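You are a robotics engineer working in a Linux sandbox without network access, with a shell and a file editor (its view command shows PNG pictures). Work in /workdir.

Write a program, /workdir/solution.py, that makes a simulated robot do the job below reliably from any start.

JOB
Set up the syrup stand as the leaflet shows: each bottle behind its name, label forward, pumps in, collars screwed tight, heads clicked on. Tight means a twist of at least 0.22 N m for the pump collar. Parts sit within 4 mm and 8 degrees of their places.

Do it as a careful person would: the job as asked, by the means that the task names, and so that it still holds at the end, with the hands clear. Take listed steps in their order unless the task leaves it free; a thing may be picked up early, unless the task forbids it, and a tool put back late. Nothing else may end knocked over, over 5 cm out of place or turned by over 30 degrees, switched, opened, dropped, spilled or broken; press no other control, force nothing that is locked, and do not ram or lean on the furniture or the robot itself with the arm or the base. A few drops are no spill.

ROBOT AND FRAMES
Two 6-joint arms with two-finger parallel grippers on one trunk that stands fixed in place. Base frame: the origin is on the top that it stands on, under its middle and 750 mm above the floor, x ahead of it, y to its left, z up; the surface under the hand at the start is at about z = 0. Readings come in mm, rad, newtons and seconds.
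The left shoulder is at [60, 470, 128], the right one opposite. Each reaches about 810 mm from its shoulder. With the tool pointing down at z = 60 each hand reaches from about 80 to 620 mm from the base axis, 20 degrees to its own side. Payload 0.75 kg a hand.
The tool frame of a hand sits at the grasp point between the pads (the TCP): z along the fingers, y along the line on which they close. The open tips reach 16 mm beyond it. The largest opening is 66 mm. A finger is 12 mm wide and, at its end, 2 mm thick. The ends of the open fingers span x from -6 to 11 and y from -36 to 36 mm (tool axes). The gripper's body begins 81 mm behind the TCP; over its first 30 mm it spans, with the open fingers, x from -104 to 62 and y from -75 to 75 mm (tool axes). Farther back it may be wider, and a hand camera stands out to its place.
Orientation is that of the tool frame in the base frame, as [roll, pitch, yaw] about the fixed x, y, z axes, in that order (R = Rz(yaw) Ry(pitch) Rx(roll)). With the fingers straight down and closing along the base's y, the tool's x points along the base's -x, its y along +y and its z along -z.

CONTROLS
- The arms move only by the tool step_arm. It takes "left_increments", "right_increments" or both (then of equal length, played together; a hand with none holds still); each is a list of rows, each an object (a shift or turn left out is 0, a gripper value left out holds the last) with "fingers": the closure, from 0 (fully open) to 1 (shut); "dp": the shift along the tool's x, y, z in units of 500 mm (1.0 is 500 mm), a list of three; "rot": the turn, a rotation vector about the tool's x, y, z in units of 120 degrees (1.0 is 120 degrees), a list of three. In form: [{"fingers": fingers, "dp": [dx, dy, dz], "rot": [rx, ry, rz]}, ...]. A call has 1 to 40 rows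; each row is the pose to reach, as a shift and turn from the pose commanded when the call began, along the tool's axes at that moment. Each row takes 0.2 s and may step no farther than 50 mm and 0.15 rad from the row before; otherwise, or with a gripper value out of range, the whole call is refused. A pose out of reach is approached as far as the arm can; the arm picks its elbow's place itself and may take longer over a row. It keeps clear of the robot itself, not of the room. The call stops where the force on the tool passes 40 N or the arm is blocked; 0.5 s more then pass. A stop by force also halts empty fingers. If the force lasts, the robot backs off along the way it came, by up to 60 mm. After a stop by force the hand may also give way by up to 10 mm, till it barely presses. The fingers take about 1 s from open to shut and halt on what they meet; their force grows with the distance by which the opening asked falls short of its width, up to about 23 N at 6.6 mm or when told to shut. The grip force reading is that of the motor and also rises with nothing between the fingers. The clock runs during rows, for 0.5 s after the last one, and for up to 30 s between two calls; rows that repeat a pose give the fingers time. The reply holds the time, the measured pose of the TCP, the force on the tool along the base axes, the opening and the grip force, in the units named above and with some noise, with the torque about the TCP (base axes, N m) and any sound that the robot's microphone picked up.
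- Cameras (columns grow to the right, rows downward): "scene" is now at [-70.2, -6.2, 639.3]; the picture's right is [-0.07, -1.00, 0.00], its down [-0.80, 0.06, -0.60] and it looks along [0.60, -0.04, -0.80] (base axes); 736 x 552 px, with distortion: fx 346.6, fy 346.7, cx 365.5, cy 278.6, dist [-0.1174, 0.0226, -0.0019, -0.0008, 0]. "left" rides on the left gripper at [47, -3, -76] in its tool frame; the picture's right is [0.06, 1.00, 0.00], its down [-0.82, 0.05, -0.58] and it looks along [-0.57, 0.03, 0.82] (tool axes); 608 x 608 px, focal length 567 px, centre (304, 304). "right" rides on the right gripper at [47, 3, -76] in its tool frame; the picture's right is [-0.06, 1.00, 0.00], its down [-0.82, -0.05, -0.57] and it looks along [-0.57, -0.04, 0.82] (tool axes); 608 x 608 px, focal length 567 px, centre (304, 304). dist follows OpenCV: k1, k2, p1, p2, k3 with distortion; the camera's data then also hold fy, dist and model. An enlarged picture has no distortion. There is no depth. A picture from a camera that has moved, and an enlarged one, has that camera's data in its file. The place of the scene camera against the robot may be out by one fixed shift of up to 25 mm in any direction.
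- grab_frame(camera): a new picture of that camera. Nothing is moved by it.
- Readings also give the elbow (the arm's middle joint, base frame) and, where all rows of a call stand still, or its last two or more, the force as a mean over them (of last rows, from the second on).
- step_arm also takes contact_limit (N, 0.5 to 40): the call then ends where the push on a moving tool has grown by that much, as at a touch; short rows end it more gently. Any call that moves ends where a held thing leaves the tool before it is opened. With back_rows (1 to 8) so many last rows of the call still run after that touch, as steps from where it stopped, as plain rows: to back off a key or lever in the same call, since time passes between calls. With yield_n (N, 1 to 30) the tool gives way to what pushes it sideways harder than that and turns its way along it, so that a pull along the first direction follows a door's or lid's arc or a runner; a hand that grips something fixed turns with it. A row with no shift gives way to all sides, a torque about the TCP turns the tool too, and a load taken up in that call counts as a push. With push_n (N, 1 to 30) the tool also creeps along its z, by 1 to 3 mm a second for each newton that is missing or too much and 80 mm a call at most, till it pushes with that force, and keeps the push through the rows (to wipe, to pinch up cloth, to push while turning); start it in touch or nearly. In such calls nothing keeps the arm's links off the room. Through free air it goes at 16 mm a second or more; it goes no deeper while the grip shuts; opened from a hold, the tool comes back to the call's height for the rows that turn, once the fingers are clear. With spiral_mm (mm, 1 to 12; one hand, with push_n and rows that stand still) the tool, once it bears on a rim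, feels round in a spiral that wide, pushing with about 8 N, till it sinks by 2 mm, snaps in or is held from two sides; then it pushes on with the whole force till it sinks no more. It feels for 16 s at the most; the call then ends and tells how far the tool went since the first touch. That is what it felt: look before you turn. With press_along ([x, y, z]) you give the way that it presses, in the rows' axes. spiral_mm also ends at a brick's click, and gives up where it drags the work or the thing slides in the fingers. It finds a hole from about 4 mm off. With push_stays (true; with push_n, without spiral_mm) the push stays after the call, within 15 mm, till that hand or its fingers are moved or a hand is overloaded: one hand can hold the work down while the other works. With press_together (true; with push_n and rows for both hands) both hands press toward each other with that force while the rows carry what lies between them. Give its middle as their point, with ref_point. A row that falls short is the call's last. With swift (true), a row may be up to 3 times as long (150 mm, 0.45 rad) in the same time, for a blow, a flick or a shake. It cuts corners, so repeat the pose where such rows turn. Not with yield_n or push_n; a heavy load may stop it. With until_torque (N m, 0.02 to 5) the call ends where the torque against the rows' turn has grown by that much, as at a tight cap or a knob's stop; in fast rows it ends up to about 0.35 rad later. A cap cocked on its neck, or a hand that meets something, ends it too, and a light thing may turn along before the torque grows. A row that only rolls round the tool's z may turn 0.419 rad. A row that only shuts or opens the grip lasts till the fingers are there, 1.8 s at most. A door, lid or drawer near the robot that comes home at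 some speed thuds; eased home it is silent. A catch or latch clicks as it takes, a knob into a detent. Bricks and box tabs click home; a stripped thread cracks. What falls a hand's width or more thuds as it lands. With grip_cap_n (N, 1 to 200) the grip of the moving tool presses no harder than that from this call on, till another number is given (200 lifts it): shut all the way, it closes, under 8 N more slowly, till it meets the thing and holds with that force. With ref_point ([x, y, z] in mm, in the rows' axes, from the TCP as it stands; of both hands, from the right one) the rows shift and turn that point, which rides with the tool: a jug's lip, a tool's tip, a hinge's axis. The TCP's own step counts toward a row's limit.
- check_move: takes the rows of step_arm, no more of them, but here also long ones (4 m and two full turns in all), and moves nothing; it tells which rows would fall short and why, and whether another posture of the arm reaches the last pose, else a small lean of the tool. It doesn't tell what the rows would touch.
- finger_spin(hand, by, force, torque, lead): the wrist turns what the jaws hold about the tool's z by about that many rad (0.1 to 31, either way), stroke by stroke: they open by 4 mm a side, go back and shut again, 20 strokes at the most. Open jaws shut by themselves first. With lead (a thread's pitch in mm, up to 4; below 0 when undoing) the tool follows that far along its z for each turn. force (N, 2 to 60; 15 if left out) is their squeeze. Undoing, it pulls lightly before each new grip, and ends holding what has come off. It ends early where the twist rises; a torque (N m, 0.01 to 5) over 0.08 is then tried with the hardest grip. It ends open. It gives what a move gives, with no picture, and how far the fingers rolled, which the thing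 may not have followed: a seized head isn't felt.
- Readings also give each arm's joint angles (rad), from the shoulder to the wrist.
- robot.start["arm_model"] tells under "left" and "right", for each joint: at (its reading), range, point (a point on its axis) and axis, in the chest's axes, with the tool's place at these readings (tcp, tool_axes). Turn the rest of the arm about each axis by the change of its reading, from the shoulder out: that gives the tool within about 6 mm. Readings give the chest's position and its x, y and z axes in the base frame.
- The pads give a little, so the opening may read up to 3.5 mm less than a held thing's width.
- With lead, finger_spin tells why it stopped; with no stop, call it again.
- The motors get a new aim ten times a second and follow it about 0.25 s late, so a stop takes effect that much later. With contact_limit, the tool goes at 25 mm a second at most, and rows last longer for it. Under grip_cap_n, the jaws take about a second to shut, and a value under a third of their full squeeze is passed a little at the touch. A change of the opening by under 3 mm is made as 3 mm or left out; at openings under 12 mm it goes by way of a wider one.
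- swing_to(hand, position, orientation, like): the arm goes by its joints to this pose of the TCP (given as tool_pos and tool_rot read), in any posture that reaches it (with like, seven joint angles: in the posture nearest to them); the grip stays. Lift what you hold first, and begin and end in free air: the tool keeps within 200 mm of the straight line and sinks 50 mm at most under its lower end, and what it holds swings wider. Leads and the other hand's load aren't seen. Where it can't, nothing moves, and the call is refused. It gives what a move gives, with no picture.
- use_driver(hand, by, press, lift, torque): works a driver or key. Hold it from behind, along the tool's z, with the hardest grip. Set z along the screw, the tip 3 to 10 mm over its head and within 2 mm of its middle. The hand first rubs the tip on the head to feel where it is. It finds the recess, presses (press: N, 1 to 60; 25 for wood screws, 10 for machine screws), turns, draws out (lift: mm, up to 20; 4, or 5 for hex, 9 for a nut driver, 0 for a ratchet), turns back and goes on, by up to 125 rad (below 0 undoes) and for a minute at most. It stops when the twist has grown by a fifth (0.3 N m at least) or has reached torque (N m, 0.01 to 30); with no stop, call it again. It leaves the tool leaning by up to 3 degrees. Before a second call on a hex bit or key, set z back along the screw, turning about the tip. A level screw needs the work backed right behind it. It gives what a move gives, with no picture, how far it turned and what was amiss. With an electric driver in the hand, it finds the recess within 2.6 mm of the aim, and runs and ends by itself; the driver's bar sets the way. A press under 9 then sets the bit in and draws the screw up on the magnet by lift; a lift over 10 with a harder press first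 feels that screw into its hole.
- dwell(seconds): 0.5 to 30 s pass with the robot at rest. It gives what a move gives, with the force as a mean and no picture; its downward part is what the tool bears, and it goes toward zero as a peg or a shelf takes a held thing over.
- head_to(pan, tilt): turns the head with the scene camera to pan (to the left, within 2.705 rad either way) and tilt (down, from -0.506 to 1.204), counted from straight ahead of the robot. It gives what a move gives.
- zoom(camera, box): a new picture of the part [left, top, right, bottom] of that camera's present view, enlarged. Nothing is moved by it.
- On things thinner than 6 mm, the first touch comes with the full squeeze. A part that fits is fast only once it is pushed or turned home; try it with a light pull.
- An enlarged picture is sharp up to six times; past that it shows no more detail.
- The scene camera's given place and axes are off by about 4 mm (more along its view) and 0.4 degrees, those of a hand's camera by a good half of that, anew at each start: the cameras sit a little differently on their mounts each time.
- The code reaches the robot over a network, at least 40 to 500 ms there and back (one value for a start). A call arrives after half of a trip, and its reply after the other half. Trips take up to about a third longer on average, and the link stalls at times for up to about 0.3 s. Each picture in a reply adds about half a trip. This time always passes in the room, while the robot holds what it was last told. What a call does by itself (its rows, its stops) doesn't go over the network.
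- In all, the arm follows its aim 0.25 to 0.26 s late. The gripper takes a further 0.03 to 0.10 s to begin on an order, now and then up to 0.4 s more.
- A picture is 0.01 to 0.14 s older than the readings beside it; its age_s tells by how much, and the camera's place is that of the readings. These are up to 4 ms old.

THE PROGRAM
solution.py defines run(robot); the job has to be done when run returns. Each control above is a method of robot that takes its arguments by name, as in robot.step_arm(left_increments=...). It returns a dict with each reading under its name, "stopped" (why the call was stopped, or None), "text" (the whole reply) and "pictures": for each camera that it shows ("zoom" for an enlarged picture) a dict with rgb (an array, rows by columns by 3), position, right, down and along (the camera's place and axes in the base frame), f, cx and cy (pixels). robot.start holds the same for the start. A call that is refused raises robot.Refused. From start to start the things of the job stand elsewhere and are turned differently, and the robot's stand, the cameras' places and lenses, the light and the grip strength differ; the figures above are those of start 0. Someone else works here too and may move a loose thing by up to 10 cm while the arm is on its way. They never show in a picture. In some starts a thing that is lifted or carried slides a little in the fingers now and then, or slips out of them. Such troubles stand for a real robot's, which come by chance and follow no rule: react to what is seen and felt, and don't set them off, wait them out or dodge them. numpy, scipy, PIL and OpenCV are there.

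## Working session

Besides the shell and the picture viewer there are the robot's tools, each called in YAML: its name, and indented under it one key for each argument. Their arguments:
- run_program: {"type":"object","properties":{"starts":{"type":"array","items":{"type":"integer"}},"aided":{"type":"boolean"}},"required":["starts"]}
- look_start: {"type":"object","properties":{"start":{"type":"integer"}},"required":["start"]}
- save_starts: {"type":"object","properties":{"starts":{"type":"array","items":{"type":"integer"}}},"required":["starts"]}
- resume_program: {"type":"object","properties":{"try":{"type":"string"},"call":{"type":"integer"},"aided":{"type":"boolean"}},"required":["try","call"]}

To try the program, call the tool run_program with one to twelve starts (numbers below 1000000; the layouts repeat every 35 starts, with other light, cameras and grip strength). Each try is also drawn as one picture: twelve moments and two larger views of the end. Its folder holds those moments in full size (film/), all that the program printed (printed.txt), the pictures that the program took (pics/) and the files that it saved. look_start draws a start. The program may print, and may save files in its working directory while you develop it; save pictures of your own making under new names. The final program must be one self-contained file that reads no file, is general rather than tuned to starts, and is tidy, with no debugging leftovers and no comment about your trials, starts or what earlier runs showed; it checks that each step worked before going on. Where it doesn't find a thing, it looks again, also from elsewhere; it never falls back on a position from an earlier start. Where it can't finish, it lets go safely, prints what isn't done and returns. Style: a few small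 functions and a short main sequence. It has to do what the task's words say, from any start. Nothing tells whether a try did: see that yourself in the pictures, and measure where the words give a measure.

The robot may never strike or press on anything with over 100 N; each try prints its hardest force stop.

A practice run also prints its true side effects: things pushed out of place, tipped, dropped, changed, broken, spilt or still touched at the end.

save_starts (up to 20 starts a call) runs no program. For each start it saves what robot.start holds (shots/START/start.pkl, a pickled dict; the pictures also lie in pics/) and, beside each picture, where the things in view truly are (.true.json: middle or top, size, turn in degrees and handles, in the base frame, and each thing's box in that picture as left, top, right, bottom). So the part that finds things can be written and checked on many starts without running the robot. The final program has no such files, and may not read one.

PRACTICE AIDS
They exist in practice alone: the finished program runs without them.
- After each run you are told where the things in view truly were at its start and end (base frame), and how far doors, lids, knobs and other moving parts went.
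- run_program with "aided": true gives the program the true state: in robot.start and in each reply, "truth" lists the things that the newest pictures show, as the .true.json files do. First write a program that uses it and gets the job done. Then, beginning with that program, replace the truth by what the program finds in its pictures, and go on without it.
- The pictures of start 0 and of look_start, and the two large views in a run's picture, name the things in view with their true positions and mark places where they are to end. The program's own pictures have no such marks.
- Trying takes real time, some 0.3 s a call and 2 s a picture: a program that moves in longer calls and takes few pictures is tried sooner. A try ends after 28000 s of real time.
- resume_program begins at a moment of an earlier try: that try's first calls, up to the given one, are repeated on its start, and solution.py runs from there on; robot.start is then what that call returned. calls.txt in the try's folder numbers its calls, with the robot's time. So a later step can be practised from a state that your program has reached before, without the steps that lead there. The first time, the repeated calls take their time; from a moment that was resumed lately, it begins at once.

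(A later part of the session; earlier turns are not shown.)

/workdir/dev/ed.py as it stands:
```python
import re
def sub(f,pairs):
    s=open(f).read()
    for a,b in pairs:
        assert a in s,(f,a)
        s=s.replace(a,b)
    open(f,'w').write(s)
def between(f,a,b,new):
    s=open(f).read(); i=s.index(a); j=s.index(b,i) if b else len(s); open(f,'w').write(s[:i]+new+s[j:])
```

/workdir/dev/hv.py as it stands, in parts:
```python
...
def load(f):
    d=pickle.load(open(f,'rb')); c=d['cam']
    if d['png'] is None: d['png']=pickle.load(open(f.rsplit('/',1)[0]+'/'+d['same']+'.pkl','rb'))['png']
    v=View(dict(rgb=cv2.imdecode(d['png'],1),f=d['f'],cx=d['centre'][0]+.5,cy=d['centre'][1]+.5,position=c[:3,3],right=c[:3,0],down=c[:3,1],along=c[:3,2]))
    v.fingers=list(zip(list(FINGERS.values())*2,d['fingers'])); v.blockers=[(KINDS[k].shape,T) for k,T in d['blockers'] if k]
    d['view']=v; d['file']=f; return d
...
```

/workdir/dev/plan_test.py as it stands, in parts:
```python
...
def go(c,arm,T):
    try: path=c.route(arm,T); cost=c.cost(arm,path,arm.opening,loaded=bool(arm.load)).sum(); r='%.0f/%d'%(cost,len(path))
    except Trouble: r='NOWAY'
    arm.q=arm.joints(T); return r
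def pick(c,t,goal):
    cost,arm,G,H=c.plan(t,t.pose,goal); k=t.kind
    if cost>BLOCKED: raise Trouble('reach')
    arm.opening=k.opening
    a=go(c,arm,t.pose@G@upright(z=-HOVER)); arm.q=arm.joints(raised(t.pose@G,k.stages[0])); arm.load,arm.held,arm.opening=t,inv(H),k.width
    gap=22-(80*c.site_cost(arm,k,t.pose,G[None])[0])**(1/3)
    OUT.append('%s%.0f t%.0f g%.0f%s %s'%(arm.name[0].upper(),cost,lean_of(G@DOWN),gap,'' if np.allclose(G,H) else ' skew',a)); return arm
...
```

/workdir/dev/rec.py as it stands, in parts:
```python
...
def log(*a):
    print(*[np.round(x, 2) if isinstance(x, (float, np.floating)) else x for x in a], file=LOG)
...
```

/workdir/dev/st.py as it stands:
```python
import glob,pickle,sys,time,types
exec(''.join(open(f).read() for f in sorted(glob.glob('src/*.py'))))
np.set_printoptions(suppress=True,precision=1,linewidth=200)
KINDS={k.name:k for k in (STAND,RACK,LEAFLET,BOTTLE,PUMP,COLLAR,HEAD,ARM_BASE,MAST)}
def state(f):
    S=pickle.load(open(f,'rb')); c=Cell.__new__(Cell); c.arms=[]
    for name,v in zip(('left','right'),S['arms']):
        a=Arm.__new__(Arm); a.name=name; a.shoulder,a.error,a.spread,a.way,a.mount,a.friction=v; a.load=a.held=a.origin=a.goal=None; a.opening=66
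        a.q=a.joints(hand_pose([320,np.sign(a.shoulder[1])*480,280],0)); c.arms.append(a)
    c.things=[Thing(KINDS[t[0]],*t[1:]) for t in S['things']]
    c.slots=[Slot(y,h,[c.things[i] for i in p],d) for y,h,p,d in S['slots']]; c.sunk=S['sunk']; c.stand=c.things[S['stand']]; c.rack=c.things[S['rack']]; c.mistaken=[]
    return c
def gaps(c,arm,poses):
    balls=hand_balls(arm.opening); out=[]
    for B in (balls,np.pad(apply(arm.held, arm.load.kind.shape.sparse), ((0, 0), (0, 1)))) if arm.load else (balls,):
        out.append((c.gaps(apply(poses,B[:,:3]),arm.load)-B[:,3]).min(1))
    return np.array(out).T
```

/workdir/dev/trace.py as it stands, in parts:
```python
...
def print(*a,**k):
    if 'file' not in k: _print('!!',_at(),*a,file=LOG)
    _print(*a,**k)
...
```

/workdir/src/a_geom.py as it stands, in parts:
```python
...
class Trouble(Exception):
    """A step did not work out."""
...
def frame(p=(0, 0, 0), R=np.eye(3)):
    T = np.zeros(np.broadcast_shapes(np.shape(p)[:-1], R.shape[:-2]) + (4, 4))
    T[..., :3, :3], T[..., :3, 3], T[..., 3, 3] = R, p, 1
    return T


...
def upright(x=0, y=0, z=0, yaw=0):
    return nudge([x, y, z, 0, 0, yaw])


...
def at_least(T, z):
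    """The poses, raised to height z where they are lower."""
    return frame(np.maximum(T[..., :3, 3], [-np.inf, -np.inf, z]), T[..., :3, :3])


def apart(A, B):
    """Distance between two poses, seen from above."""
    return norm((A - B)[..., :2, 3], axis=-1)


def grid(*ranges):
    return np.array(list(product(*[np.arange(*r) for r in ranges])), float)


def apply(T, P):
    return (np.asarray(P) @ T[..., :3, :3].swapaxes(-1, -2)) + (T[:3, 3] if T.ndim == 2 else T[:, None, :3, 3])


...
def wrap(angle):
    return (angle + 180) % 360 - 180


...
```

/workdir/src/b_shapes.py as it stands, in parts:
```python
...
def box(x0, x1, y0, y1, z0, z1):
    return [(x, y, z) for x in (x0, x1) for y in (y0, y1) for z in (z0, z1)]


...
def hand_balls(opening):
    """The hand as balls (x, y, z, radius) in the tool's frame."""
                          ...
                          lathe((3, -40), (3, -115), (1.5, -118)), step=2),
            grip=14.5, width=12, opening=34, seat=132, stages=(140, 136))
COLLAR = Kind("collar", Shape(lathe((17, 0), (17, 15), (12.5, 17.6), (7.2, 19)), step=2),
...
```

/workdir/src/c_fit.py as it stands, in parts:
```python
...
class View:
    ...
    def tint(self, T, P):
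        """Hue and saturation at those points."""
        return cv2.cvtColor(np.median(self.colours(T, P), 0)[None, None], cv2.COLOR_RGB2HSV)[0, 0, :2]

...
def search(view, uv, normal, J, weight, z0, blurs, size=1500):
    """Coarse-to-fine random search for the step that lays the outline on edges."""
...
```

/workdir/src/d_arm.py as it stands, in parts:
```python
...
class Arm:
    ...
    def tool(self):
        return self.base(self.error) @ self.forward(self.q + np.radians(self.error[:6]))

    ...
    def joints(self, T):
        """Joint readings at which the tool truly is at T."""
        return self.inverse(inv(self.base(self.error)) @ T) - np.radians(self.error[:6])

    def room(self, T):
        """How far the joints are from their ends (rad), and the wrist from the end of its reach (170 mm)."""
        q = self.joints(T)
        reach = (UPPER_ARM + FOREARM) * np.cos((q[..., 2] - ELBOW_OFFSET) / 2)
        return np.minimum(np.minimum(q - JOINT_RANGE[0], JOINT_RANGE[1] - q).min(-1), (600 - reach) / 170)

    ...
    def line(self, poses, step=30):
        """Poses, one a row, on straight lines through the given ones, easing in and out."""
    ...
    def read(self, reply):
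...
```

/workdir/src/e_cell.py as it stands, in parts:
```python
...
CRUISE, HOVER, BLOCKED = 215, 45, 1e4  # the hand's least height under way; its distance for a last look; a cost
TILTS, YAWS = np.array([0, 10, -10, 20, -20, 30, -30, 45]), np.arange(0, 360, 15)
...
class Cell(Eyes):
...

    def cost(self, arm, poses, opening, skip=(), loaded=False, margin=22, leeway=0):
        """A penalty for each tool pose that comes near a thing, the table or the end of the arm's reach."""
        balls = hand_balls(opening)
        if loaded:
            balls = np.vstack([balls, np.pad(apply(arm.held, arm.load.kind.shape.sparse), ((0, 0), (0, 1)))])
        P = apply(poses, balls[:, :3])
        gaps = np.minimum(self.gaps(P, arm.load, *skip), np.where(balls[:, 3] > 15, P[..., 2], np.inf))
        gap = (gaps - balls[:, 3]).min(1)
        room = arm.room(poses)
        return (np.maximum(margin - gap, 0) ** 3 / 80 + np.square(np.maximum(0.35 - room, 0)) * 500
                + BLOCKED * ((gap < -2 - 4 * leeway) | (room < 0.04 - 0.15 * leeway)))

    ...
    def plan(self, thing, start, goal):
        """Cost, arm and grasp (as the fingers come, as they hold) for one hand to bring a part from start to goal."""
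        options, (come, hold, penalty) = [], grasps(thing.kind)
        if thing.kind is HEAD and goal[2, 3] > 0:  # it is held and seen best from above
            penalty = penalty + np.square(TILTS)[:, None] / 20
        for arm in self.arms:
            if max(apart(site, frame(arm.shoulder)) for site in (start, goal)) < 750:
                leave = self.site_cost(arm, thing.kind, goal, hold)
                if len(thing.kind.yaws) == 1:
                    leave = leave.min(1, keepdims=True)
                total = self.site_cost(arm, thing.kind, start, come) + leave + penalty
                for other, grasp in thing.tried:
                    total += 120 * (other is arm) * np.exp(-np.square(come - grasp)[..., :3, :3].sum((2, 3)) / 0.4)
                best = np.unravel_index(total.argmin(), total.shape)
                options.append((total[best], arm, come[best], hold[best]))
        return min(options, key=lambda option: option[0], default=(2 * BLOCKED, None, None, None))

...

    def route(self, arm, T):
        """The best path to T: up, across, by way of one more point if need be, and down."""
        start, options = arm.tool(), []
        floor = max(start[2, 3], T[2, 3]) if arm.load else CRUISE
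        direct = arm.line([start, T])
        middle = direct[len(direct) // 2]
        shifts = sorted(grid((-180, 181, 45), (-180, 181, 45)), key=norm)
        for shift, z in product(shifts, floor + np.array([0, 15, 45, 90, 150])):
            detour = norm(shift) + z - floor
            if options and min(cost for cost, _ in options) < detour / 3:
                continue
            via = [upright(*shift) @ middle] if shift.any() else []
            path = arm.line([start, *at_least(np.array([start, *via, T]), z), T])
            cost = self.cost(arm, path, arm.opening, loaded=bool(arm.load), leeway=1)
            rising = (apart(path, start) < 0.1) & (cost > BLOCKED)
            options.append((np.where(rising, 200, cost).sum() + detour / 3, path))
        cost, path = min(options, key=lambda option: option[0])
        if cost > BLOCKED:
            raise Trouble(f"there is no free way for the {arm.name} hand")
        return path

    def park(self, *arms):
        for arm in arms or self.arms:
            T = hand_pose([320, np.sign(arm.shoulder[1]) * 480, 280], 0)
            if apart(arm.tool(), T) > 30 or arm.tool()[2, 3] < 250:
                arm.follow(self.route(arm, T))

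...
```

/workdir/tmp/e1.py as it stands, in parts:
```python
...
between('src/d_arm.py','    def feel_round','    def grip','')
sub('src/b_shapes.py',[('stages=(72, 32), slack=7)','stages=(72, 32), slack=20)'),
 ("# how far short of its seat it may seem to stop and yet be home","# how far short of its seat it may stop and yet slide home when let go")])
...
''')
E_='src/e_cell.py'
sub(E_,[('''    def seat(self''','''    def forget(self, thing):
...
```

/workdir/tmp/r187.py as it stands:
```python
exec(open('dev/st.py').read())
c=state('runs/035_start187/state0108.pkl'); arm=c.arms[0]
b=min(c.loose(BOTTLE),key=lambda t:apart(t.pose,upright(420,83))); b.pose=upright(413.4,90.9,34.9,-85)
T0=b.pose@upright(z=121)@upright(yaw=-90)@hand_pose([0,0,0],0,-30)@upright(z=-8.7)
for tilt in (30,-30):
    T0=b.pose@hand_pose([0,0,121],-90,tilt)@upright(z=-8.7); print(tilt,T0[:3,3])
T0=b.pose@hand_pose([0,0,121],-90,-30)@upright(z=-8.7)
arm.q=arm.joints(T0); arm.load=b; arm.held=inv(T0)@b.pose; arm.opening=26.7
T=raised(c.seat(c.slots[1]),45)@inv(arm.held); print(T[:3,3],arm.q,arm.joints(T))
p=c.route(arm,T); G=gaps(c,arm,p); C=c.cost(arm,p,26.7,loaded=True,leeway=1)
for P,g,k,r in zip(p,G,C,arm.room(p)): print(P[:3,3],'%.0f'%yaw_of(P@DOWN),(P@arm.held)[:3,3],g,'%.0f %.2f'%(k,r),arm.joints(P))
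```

```bash
cd /workdir; cat > tmp/e2.py <<'E'
import sys; sys.path.insert(0,'dev')
from ed import *
E_='src/e_cell.py'
sub('src/b_shapes.py',[('grip=14.5, width=12','grip=16, width=12')])
sub(E_,[('margin=22, leeway=0):','margin=22, least_gap=-2, least_room=0.04):'),
('BLOCKED * ((gap < -2 - 4 * leeway) | (room < 0.04 - 0.15 * leeway)))','BLOCKED * ((gap < least_gap) | (room < least_room)))'),
('''                if len(thing.kind.yaws) == 1:
                    leave = leave.min(1, keepdims=True)
''','''                if len(thing.kind.yaws) == 1:
                    leave = leave.min(1, keepdims=True)
                else:  # a long roll of the wrist is awkward, the more so with the hand tilted
                    rolls = [arm.joints((site @ hold).reshape(-1, 4, 4))[:, 5] for site in (start, goal)]
                    leave += np.square(np.subtract(*rolls)).reshape(leave.shape) * (0.5 + np.abs(TILTS)[:, None] / 15)
''')])
between(E_,'    def route','    def park','''    def route(self, arm, T):
        """The best path to T: up, across and down; if need be by way of one more point, and turning only there."""
        start, best = arm.tool(), (BLOCKED, None)
        floor = max(start[2, 3], T[2, 3]) if arm.load else CRUISE
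        shifts = sorted(grid((-180, 181, 45), (-180, 181, 45)), key=norm)
        direct = arm.line([start, T])
        for on_the_spot, shift, z in product((0, 1), shifts, floor + np.array([0, 15, 45, 90, 150])):
            detour = (norm(shift) + z - floor) / 3 + 40 * on_the_spot
            if detour < best[0]:
                via = upright(*shift) @ direct[len(direct) // 2]
                vias = [frame(via[:3, 3], end[:3, :3]) for end in (start, T)] if on_the_spot else [via] * int(shift.any())
                path = arm.line([start, *at_least(np.array([start, *vias, T]), z), T])
                rising, sinking = ((apart(path, end) < 0.1) & (path[:, 2, 3] < z - 0.1) for end in (start, T))
                cost = self.cost(arm, path, arm.opening, loaded=bool(arm.load),
                                 least_gap=np.where(sinking, -6, 7), least_room=-0.11)
                total = np.where(rising, np.minimum(cost, 200), cost).sum() + detour
                best = min(best, (total, path), key=lambda option: option[0])
        if best[1] is None:
            raise Trouble(f"there is no free way for the {arm.name} hand")
        return best[1]

''')
E
python3 tmp/e2.py; time python3 tmp/r187.py | awk 'NR<4 || NR%3==0'
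```

```text
30 [417.7  91.3 163.4]
-30 [409.1  90.5 163.4]
[276.8 -73.3 183.5] [-1.   0.4  1.4  0.5  1.2  1.9] [-1.1  0.5  1.1 -0.2  1.1 -2.7]Traceback (most recent call last):
  File "/workdir/tmp/r187.py", line 10, in <module>
    p=c.route(arm,T); G=gaps(c,arm,p); C=c.cost(arm,p,26.7,loaded=True,leeway=1)
                                         ~~~~~~^^^^^^^^^^^^^^^^^^^^^^^^^^^^^^^^^
TypeError: Cell.cost() got an unexpected keyword argument 'leeway'

real	0m6.396s
user	0m11.917s
sys	0m0.100s
```

```bash
cd /workdir; sed -i 's/,leeway=1//' tmp/r187.py; time python3 tmp/r187.py | awk 'NR<4 || NR%4==0'
python3 - <<'E'
import sys; sys.path.insert(0,'dev')
from ed import *
between('dev/plan_test.py','def go(','def pick(','''def go(c,arm,T):
    t0=time.time()
    try:
        path=c.route(arm,T); cost=c.cost(arm,path,arm.opening,loaded=bool(arm.load),least_gap=-99,least_room=-9).sum()
        B=hand_balls(arm.opening)
        if arm.load: B=np.vstack([B,np.pad(apply(arm.held, arm.load.kind.shape.sparse), ((0, 0), (0, 1)))])
        g=(c.gaps(apply(path,B[:,:3]),arm.load)-B[:,3]).min(1)[path[:,2,3]>path[:,2,3].max()-0.1].min()
        r='%.0f/%d'%(cost,len(path))+(' G%.0f'%g if g<14 else '')+(' ROOM%.2f'%arm.room(path).min() if arm.room(path).min()<0.05 else '')+(' T%.0f'%(time.time()-t0) if time.time()-t0>5 else '')
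    except Trouble: r='NOWAY'
    arm.q=arm.joints(T); return r
''')
E
export OMP_NUM_THREADS=1 OPENBLAS_NUM_THREADS=1; (timeout 560 python3 -u dev/plan_test.py $(seq 0 2 34) > tmp/pa.txt 2>&1 &) ; timeout 555 python3 -u dev/plan_test.py $(seq 1 2 33) > tmp/pb.txt 2>&1; sleep 5; cat tmp/pa.txt tmp/pb.txt | grep -c layout; cat tmp/pa.txt tmp/pb.txt | awk '/^layout/{l=$2} /NOWAY|FAIL| G[0-9]|ROOM|Error| T[0-9]/{print l, $0}' | cut -c1-230
```

```text
30 [417.7  91.3 163.4]
-30 [409.1  90.5 163.4]
[276.8 -73.3 183.5] [-1.   0.4  1.4  0.5  1.2  1.9] [-1.1  0.5  1.1 -0.2  1.1 -2.7]
[409.1  90.5 172.6] -175 [413.4  90.9  44.1] [30.  61.5] 0 0.54 [-1.   0.4  1.3  0.5  1.2  1.9]
[409.1  90.5 264.4] -175 [413.4  90.9 135.8] [30. 70.] 3 0.27 [-1.   0.4  1.   0.5  1.5  2. ]
[354.1 111.9 273.5] -175 [358.4 112.3 145. ] [30.  19.5] 0 0.46 [-1.1  0.2  1.3  0.5  1.5  1.9]
[244.1 154.8 273.5] -175 [248.4 155.2 145. ] [30.  27.2] 0 0.58 [-1.4 -0.1  1.6  0.5  1.6  1.7]
[161.6 186.9 273.5] -175 [165.9 187.3 145. ] [30. 70.] 0 0.46 [-1.6 -0.2  1.7  0.5  1.7  1.5]
[161.6 186.9 273.5] -159 [165.6 188.5 145. ] [30. 70.] 0 0.33 [-1.6 -0.1  1.6  0.5  1.8  1.2]
[161.6 186.9 273.5] -137 [164.8 189.9 145. ] [30. 70.] 16 0.17 [-1.5 -0.   1.5  0.4  2.   0.9]
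[161.6 186.9 273.5] -116 [163.5 190.9 145. ] [30. 70.] 46 0.05 [-1.4  0.1  1.4  0.3  2.1  0.6]
[161.6 186.9 273.5] -94 [161.9 191.3 145. ] [30. 70.] 10076 -0.04 [-1.4  0.1  1.4  0.2  2.2  0.3]
[161.6 186.9 273.5] -72 [160.3 191.1 145. ] [30. 70.] 10088 -0.07 [-1.3  0.1  1.3  0.   2.2 -0. ]
[161.6 186.9 273.5] -51 [158.8 190.3 145. ] [30. 70.] 10076 -0.04 [-1.2  0.1  1.4 -0.1  2.2 -0.4]
[161.6 186.9 273.5] -29 [157.8 189.1 145. ] [30. 70.] 46 0.05 [-1.1  0.1  1.4 -0.3  2.1 -0.7]
[161.6 186.9 273.5] -7 [157.3 187.5 145. ] [30. 70.] 15 0.18 [-1.  -0.   1.5 -0.4  2.  -1. ]
[161.6 186.9 273.5] 14 [157.4 185.9 145. ] [30. 70.] 0 0.33 [-1.  -0.1  1.6 -0.5  1.8 -1.3]
[161.6 186.9 273.5] 36 [158.1 184.4 145. ] [30. 70.] 0 0.51 [-0.9 -0.2  1.8 -0.5  1.6 -1.6]
[161.6 186.9 273.5] 57 [159.3 183.3 145. ] [30. 70.] 0 0.69 [-1.  -0.4  1.9 -0.5  1.5 -2. ]
[161.6 186.9 273.5] 79 [160.8 182.7 145. ] [30. 70.] 0 0.53 [-1.  -0.5  2.  -0.3  1.3 -2.4]
[165.4 178.3 273.5] 90 [165.4 173.9 145. ] [30. 70.] 4 0.27 [-1.1 -0.5  2.  -0.2  1.2 -2.7]
[207.7  82.9 273.5] 90 [207.7  78.5 145. ] [30.  61.2] 4 0.26 [-1.1 -0.1  1.7 -0.2  1.2 -2.7]
[253.8 -21.2 273.5] 90 [253.8 -25.6 145. ] [30. 70.] 7 0.23 [-1.1  0.3  1.1 -0.2  1.3 -2.7]
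[276.8 -73.3 266. ] 90 [276.8 -77.6 137.5] [30. 46.] 30 0.11 [-1.1  0.5  0.8 -0.2  1.4 -2.7]
[276.8 -73.3 191. ] 90 [276.8 -77.6  62.5] [30. 29.] 3 0.27 [-1.1  0.5  1.1 -0.2  1.1 -2.7]
34
6    pump R65 t45 g9 12/26 154/25 | R51 t20 g8 0/36 238/35 ROOM0.04 | R40 t0 g8 0/42 30/14 | 10s
14    head R37 t10 g22 0/45 64/24 | R4 t0 g17 40/24 2/30 | R105 t30 g10 skew 4/47 14/17 G13 @head 150,-160; R16 t0 g13 31/25 1/28 | 25s
16    pump R65 t45 g9 13/36 154/25 | R51 t20 g8 0/36 239/35 ROOM0.04 | R40 t0 g8 0/42 34/32 | 14s
18    bottle R32 t30 g16 2/29 6/15 | L16 t20 g22 160/22 ROOM-0.03 0/11 | L0 t0 g22 0/27 0/8 | 6s
18    pump R65 t45 g9 12/44 154/25 | R51 t20 g8 0/36 238/35 ROOM0.04 | R40 t0 g8 0/42 42/43 | 15s
22    head R76 t10 g10 20/33 125/27 | R21 t10 g18 76/27 6/23 | R148 t45 g8 skew 8/30 22/17 G10 @head 150,-160; R16 t0 g13 218/57 1/28 | 28s
28    pump R65 t45 g9 12/26 153/25 | R51 t20 g8 0/36 237/35 ROOM0.04 | R40 t0 g8 0/42 49/25 | 11s
30    pump R65 t45 g9 12/35 152/25 | R51 t20 g8 0/36 236/35 ROOM0.04 | R40 t0 g8 0/42 35/35 | 12s
30    collar R24 t30 g22 0/26 0/25 | R8 t10 g20 0/38 0/32 | L97 t45 g7 206/43 ROOM0.05 501/26 ROOM-0.03 | 23s
3    pump R65 t45 g9 12/26 154/25 | R51 t20 g8 0/36 238/35 ROOM0.04 | R40 t0 g8 0/42 49/25 | 11s
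13    pump R65 t45 g9 12/47 154/25 | R51 t20 g8 0/36 238/35 ROOM0.04 | R40 t0 g8 0/42 42/43 | 12s
15    pump R65 t45 g9 151/29 154/25 | R51 t20 g8 0/36 238/35 ROOM0.04 | R40 t0 g8 0/42 44/22 | 40s
21    pump R65 t45 g9 13/26 153/25 | R51 t20 g8 0/36 237/35 ROOM0.04 | R40 t0 g8 0/42 42/43 | 11s
25    pump R49 t20 g8 0/37 266/38 ROOM0.03 | R38 t0 g8 0/42 17/14 | R34 t0 g8 1/16 5/41 | 7s
real	0m5.960s
user	0m11.078s
sys	0m0.100s
```

```bash
cd /workdir; cat > tmp/hue.py <<'E'
exec(open('dev/hv.py').read())
import re,collections
np.set_printoptions(suppress=True,precision=2,linewidth=200)
R=collections.defaultdict(list)
P=box(-20, 20, -20, 20, 101, 101) + box(-23, 23, -18, 18, 99, 99)
for dd in sorted(glob.glob('runs/029*')+glob.glob('runs/033*')+glob.glob('runs/035*')):
    m=re.search(r'slots \[(.*?)\]',open(dd+'/log.txt').read())
    if not m: continue
    hues=np.array(eval(m.group(1)))
    for f in sorted(glob.glob(dd+'/o*bottle.pkl')):
        x=pickle.load(open(f,'rb'))
        if x['who']!='read_faces': continue
        d=load(f); h,s=d['view'].tint(d['pose'],P); ok=x['true'] is not None and norm(x['true']['err'])<8
        R['S' if x['scene'] else 'H',ok].append((np.abs(wrap(hues-h)).min(),s,x['sup']))
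for k,v in sorted(R.items()):
    a=np.array(v); print(k,len(a))
    if k[1]: print('  dhue',np.percentile(a[:,0],[50,90,98,100]),'sat',np.percentile(a[:,1],[0,2,10,50]),'sup',np.percentile(a[:,2],[0,2,10,50]))
    else: print(a.T)
E
python3 tmp/hue.py; grep -h 'FOUND bottle \[(' runs/035_start187/log.txt | cut -c1-120
```

```text
('H', np.False_) 23
[[17.11 62.61 26.67 18.95  9.   22.33  2.7  17.78 24.65  7.   19.35  5.45 14.05  7.36 33.55 19.68  0.47 51.    1.   30.   27.37 73.5  11.33]
 [ 0.62  0.27  0.12  0.27  0.06  0.24  0.25  0.29  0.08  0.33  0.57  0.23  0.54  0.08  0.11  0.29  0.06  0.03  0.24  0.04  0.59  0.25  0.33]
 [ 0.54  0.31  0.43  0.46  0.23  0.6   0.44  0.47  0.21  0.7   0.39  0.37  0.58  0.29  0.33  0.35  0.24  0.66  0.48  0.4   0.55  0.32  0.39]]
('H', np.True_) 29
  dhue [ 3.67 15.32 25.61 32.27] sat [0.31 0.36 0.49 0.61] sup [0.68 0.69 0.75 0.81]
('S', np.False_) 6
[[15.38 34.12 25.29  0.   39.75  1.94]
 [ 0.37  0.08  0.07  0.21  0.06  0.25]
 [ 0.46  0.31  0.34  0.44  0.34  0.42]]
('S', np.True_) 186
  dhue [  3.48  13.65  23.   110.5 ] sat [0.1  0.16 0.39 0.6 ] sup [0.57 0.6  0.65 0.72]
#7 t4 FOUND bottle [('(421.6 84.4 -0.7 yaw 6 lean 0.0)', 0.89, 356), ('(213.5 127.7 -0.2 yaw -2 lean 0.0)', 0.82, 142), 
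#204 t494 FOUND bottle [('(230.1 -216.6 0.6 yaw 54 lean 0.0)', 0.68, 114)]
#239 t580 FOUND bottle [('(281.3 -293.6 -2.3 yaw 1 lean 0.0)', 0.69, 28)]
#269 t659 FOUND bottle [('(265.7 -294.0 -1.0 yaw 1 lean 0.0)', 0.69, 24)]
#329 t819 FOUND bottle [('(187.2 -219.8 -0.1 yaw 79 lean 0.0)', 0.67, 54)]
#361 t906 FOUND bottle [('(289.8 -293.3 -0.4 yaw 0 lean 0.0)', 0.68, 32)]
#435 t1109 FOUND bottle [('(224.6 -224.1 0.2 yaw 50 lean 0.0)', 0.68, 160)]
```

```bash
cd /workdir; python3 - <<'E'
import glob,re,ast,itertools,numpy as np
wrap=lambda a:(a+180)%360-180
rows=[]
for f in sorted(glob.glob('runs/02[6-9]*/log.txt')+glob.glob('runs/03*/log.txt')):
    s=open(f).read(); m=re.search(r'slots (\[.*?\])',s); b=re.search(r'FOUND bottle (\[.*\])',s)
    if not(m and b): continue
    S=ast.literal_eval(m.group(1)); B=[t[2] for t in ast.literal_eval(b.group(1))]; Q=[t[1] for t in ast.literal_eval(b.group(1))]
    if len(B)<3: print(f,'only',B); continue
    c=sorted(sum(abs(wrap(a-b)) for a,b in zip(S,p)) for p in itertools.permutations(B))
    rows.append((c[1]-c[0],c[0],f[5:-8],S,B,min(Q)))
for r in sorted(rows)[:8]: print(r)
print(len(rows),sorted(r[-1] for r in rows)[:8])
E
cat > tmp/hue2.py <<'E'
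exec(open('dev/hv.py').read())
import re
P=box(-20, 20, -20, 20, 101, 101) + box(-23, 23, -18, 18, 99, 99); ims=[]
for dd in sorted(glob.glob('runs/029*')+glob.glob('runs/033*')+glob.glob('runs/035*')):
    m=re.search(r'slots \[(.*?)\]',open(dd+'/log.txt').read())
    if not m: continue
    hues=np.array(eval(m.group(1)))
    for f in sorted(glob.glob(dd+'/o*bottle.pkl')):
        x=pickle.load(open(f,'rb'))
        if x['who']!='read_faces' or not x['scene'] or norm(x['true']['err'])>8: continue
        d=load(f); h,s=d['view'].tint(d['pose'],P)
        if s<0.25 or np.abs(wrap(hues-h)).min()>22: print(f,x['true']['name'],round(h),round(s,2),hues); ims.append(cv2.resize(d['view'].rgb,(200,260)))
cv2.imwrite('tmp/hue.png',np.hstack(ims[:8])[...,::-1])
E
python3 tmp/hue2.py
```

```text
(48, 25, '029_start128', [122, 3, 38], [136, 36, 12], 0.74)
(50, 19, '027_start74', [123, 2, 38], [130, 39, 13], 0.75)
(50, 30, '029_start109', [115, 3, 37], [136, 12, 37], 0.76)
(54, 22, '029_start120', [123, 3, 41], [14, 133, 42], 0.77)
(58, 21, '035_start188', [123, 2, 36], [356, 133, 31], 0.79)
(60, 23, '027_start85', [125, 3, 40], [10, 139, 42], 0.79)
(62, 15, '029_start127', [112, 4, 35], [359, 119, 38], 0.81)
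(62, 21, '035_start184', [117, 1, 37], [121, 349, 32], 0.76)
52 [0.74, 0.75, 0.75, 0.76, 0.76, 0.76, 0.76, 0.77]
runs/029_start109/o029_bottle.pkl cherry syrup 0 0.18 [115   3  37]
runs/029_start119/o004_bottle.pkl mint syrup 151 0.41 [128 359  38]
runs/033_start140/o029_bottle.pkl cherry syrup 20 0.15 [123   1  37]
runs/033_start142/o039_bottle.pkl cherry syrup 350 0.15 [120   3  40]
runs/033_start144/o004_bottle.pkl mint syrup 152 0.31 [127   0  39]
runs/033_start144/o029_bottle.pkl cherry syrup 350 0.12 [127   0  39]
runs/033_start155/o049_bottle.pkl cherry syrup 3 0.17 [117   3  38]
runs/033_start163/o029_bottle.pkl cherry syrup 233 0.1 [122   3  42]
runs/035_start187/o004_bottle.pkl mint syrup 152 0.35 [129   0  40]
runs/035_start192/o004_bottle.pkl mint syrup 140 0.61 [114   4  40]
```

```bash
cd /workdir; wc -l src/*.py; awk 'length>120{print FILENAME": "FNR}' src/*.py; cat src/a_geom.py src/b_shapes.py
```

```text
   82 src/a_geom.py
  163 src/b_shapes.py
  152 src/c_fit.py
  165 src/d_arm.py
  351 src/e_cell.py
  368 src/f_job.py
 1281 total
src/e_cell.py: 263
from collections import Counter
from contextlib import suppress
from dataclasses import dataclass, field
from itertools import product

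import cv2
import numpy as np
from numpy.linalg import inv, norm
from scipy.optimize import linear_sum_assignment
from scipy.spatial import ConvexHull
from scipy.spatial.transform import Rotation


class Trouble(Exception):
    """A step did not work out."""


# ---------------------------------------------------------------- frames (mm, degrees)

def frame(p=(0, 0, 0), R=np.eye(3)):
    T = np.zeros(np.broadcast_shapes(np.shape(p)[:-1], R.shape[:-2]) + (4, 4))
    T[..., :3, :3], T[..., :3, 3], T[..., 3, 3] = R, p, 1
    return T


def nudge(x):
    """Frame from a shift and a rotation vector."""
    return frame(x[:3], cv2.Rodrigues(np.radians(x[3:6]))[0])


def upright(x=0, y=0, z=0, yaw=0):
    return nudge([x, y, z, 0, 0, yaw])


def raised(T, dz):
    return upright(z=dz) @ T


def at_least(T, z):
    """The poses, raised to height z where they are lower."""
    return frame(np.maximum(T[..., :3, 3], [-np.inf, -np.inf, z]), T[..., :3, :3])


def apart(A, B):
    """Distance between two poses, seen from above."""
    return norm((A - B)[..., :2, 3], axis=-1)


def grid(*ranges):
    return np.array(list(product(*[np.arange(*r) for r in ranges])), float)


def apply(T, P):
    return (np.asarray(P) @ T[..., :3, :3].swapaxes(-1, -2)) + (T[:3, 3] if T.ndim == 2 else T[:, None, :3, 3])


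def rotvec(T):
    return Rotation.from_matrix(T[..., :3, :3]).as_rotvec()


def yaw_of(T):
    return np.degrees(np.arctan2(T[1, 0], T[0, 0]))


def lean_of(T):
    return np.degrees(np.arccos(np.clip(T[2, 2], -1, 1)))


def wrap(angle):
    return (angle + 180) % 360 - 180


def spread_of(*sigmas):
    return np.diag(np.square(np.hstack(sigmas).astype(float)))


DOWN = nudge([0, 0, 0, 0, 180, 0])


def hand_pose(p, yaw, tilt=0):
    """Tool pose whose camera looks towards `yaw`, with the fingers tilted that way by `tilt`."""
    return upright(*p, yaw) @ nudge([0, 0, 0, 0, -tilt, 0]) @ DOWN


# ---------------------------------------------------------------- shapes

def box(x0, x1, y0, y1, z0, z1):
    return [(x, y, z) for x in (x0, x1) for y in (y0, y1) for z in (z0, z1)]


def lathe(*profile, n=36):
    a = np.arange(n) * 2 * np.pi / n
    return np.vstack([np.c_[r * np.cos(a), r * np.sin(a), np.full(n, z)] for r, z in profile])


class Shape:
    """A union of convex pieces, with sample points along their edges.

    `lines` are seen but hide nothing; `blanks` are solid but show no edges."""

    def __init__(self, *pieces, lines=(), blanks=(), step=3.0):
        self.planes = [np.unique(ConvexHull(pts).equations.round(4), axis=0) for pts in (*pieces, *blanks)]
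        rows = []
        for pts in map(np.array, (*pieces, *lines)):
            hull = ConvexHull(pts)
            for i, others in enumerate(hull.neighbors):
                for j in others[others > i]:
                    n1, n2 = hull.equations[[i, j], :3]
                    if n1 @ n2 < 0.99999:
                        a, b = pts[np.intersect1d(hull.simplices[i], hull.simplices[j])]
                        size = norm(b - a)
                        n = max(1, round(size / step))
                        rows += [np.r_[a + (b - a) * (k + 0.5) / n, (b - a) / size, n1, n2, size / n / step]
                                 for k in range(n)]
        self.points, self.along, self.n1, self.n2, weight = np.split(np.array(rows), [3, 6, 9, 12], axis=1)
        self.weight = weight[:, 0]
        self.crease = (self.n1 * self.n2).sum(1) < 0.94
        self.sparse = self.points[np.unique(self.points // 14, axis=0, return_index=True)[1]]

    def hides(self, P, eye):
        """Which of the points are hidden from `eye` by this shape."""
        hidden = np.zeros(len(P), bool)
        for planes in self.planes:
            start, rate = P @ planes[:, :3].T + planes[:, 3] + 0.15, (eye - P) @ planes[:, :3].T
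            t = -start / np.where(np.abs(rate) < 1e-9, 1e-9, rate)
            enter, leave = np.where(rate <= -1e-9, t, 0).max(1), np.where(rate > -1e-9, t, 1).min(1)
            hidden |= np.maximum(enter, 0) < np.minimum(leave, 1)
        return hidden

    def outline(self, eye):
        """Indices of the edge points that show from `eye`."""
        front1, front2 = (((eye - self.points) * n).sum(1) > 0 for n in (self.n1, self.n2))
        i = np.flatnonzero((front1 != front2) | (front1 & self.crease))
        return i[~self.hides(self.points[i], eye)]

    def distance(self, P, far=70):
        """Lower bound of the distance from each point to the shape."""
        d = np.full(P.shape[:-1], float(far))
        near = ((P > self.sparse.min(0) - far) & (P < self.sparse.max(0) + far)).all(-1)
        d[near] = np.min([(P[near] @ planes[:, :3].T + planes[:, 3]).max(-1) for planes in self.planes], axis=0)
        return d


def bar(x0, x1, y0, y1):
    return box(x0, x1, y0, y1, 10, 31) + box(x0 + 2, x1 - 2, y0 + 2, y1 - 2, 31, 34)


def ring(r, z):
    return lathe((r, z), (0, z - 0.05))


def pipe(a, b):
    turn = Rotation.align_vectors([np.subtract(b, a)], [[0, 0, 1]])[0].as_matrix()
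    return apply(frame(a, turn), lathe((3.1, 0), (3.1, norm(np.subtract(b, a))), n=20))


def rounded(corners, r):
    ball = lathe(*[(r * np.cos(a), r * np.sin(a)) for a in np.linspace(-1.5, 1.5, 11)], n=20)
    return np.vstack([ball + corner for corner in corners])


def finger(side):
    return [(x * wide, side * y, z) for z, wide, ys in ((18, 7.5, (0, 2)), (-4, 14, (0, 9)), (-56, 29, (6, 31)))
            for x in (-1, 1) for y in ys]


def hand_balls(opening):
    """The hand as balls (x, y, z, radius) in the tool's frame."""
    taper = (13, 4, 2, 3), (2, 6, 4.5, 4.5), (-14, 9, 8.5, 7), (-34, 12, 13.5, 9.5), (-58, 14, 19, 13)
    fingers = [(x * wide, y * (opening / 2 + out), z, r) for x in (-1, 1) for y in (-1, 1) for z, wide, out, r in taper]
    rail = [(x, y, -88, 20) for x in (-12, 12) for y in (-58, -20, 20, 58)]
    body = [(48, 0, -84, 18), (-85, 0, -110, 34), (-50, 0, -120, 25), (0, 0, -135, 40), (0, 0, -185, 40)]
    return np.array(fingers + rail + body)


# ---------------------------------------------------------------- the things of the job

TABLE = (20, 520), (-500, 370)    # where things are looked for
NEAR_RACK = (20, 520), (-500, 220)


@dataclass(eq=False)
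class Kind:
    name: str
    shape: Shape
    yaws: range = range(1)  # the turns about the upright that look different
    step: float = 3         # how finely pictures are searched for it
    sure: float = 0.62      # the least match that counts as found
    least: float = 0.45     # the least match that bears this out from close by
    area: tuple = TABLE
    grip: float = 0         # the height at which it is gripped
    width: float = 0        # the opening that is read there
    opening: float = 0      # the opening with which the fingers go round it
    seat: float = 0         # its height over the pocket's floor when it has been put on
    stages: tuple = ()      # the two heights over that at which it is lined up by eye
    slack: float = 12       # how far short of its seat it may stop and yet slide home when let go


@dataclass(eq=False)
class Thing:
    kind: Kind
    pose: np.ndarray
    quality: float = 1      # how well it matched the picture it was found in
    hue: float = 0
    faces: dict = field(default_factory=dict)  # of a bottle: whether each face seen has the label
    tried: list = field(default_factory=list)  # the arms and grasps with which moving it has failed


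@dataclass(eq=False)
class Slot:
    y: float
    hue: float
    parts: list = field(default_factory=list)
    done: int = 0


STAND = Kind("stand", Shape(bar(26, 42, -128, 128), bar(-42, -26, -128, 128), *[
    bar(-26, 26, a, b) for a, b in ((-128, -111), (-59, -26), (26, 59), (111, 128))], step=4), range(-21, 22, 3), 6)
RACK = Kind("rack", Shape(box(-20, 20, -85, 85, 110, 124), box(-20, 20, -85, -75, 0, 110),
                          box(-20, 20, 75, 85, 0, 110), step=5), range(-20, 21, 5), 6)
LEAFLET = Kind("leaflet", Shape(box(-96, 96, -210, 210, 0, 0) + box(38, 38, -210, 210, 265, 265), step=12),
               range(-20, 21, 4), 10, area=((400, 700), (-330, 330)))
BOTTLE = Kind("bottle", Shape(rounded(box(-19.8, 19.8, -19.8, 19.8, 5, 100.5), 4.5),
                              blanks=[lathe((13.4, 105), (13.4, 132.6), n=12)],
                              lines=[ring(13.4, 132.8), ring(9.3, 132.8), ring(20.7, 105.5),
                                     box(-24.4, 24.4, -24.4, 24.4, 100, 100) + [(0, 0, 99.9)]]),
              range(0, 90, 10), 4, sure=0.67, grip=121, width=26, opening=48, seat=0, stages=(45, 40))
PUMP = Kind("pump", Shape(lathe((13, 0), (13, 2)), lathe((6.5, 2), (6.5, 22), (5.5, 24)),
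                          lathe((4, 24), (4, 33), (3, 34)), lathe((8, 0), (8, -30), (4, -40)),
                          lathe((3, -40), (3, -115), (1.5, -118)), step=2),
            grip=16, width=12, opening=34, seat=132, stages=(140, 136))
COLLAR = Kind("collar", Shape(lathe((17, 0), (17, 15), (12.5, 17.6), (7.2, 19)), step=2),
              sure=0.73, least=0.58, area=NEAR_RACK,
              grip=12, width=33, opening=52, seat=128, stages=(72, 32), slack=20)
HEAD = Kind("head", Shape(lathe((11.4, 0), (11.4, 11.5)), lathe((11.4, 11.5), (13, 18.8), (12.1, 20)),
                          pipe((10, 0, 14.7), (39.3, 0, 15.5)), pipe((38.3, 0, 15.8), (44, 0, 8.7)), step=2),
            range(0, 360, 10), sure=0.73, least=0.58, area=NEAR_RACK,
            grip=12.5, width=23, opening=56, seat=161, stages=(40, 13), slack=2.8)
ARM_BASE = Kind("arm base", Shape(apply(upright(yaw=22.5), lathe((110, 0), (110, 10), n=8)),
                                  lathe((98, 0), (98, 130), n=12), step=20))
MAST = Kind("mast", Shape(lathe((55, 0), (55, 15), n=12),
                          box(-25, 25, -25, 25, 0, 0) + box(-100, -45, -25, 25, 400, 400), step=20))
FINGERS = {side: Shape(finger(side)) for side in (-1, 1)}

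TIGHT, CLICKED = 121.5, 156  # heights over the pocket's floor of a screwed-down collar and a clicked-on head
```

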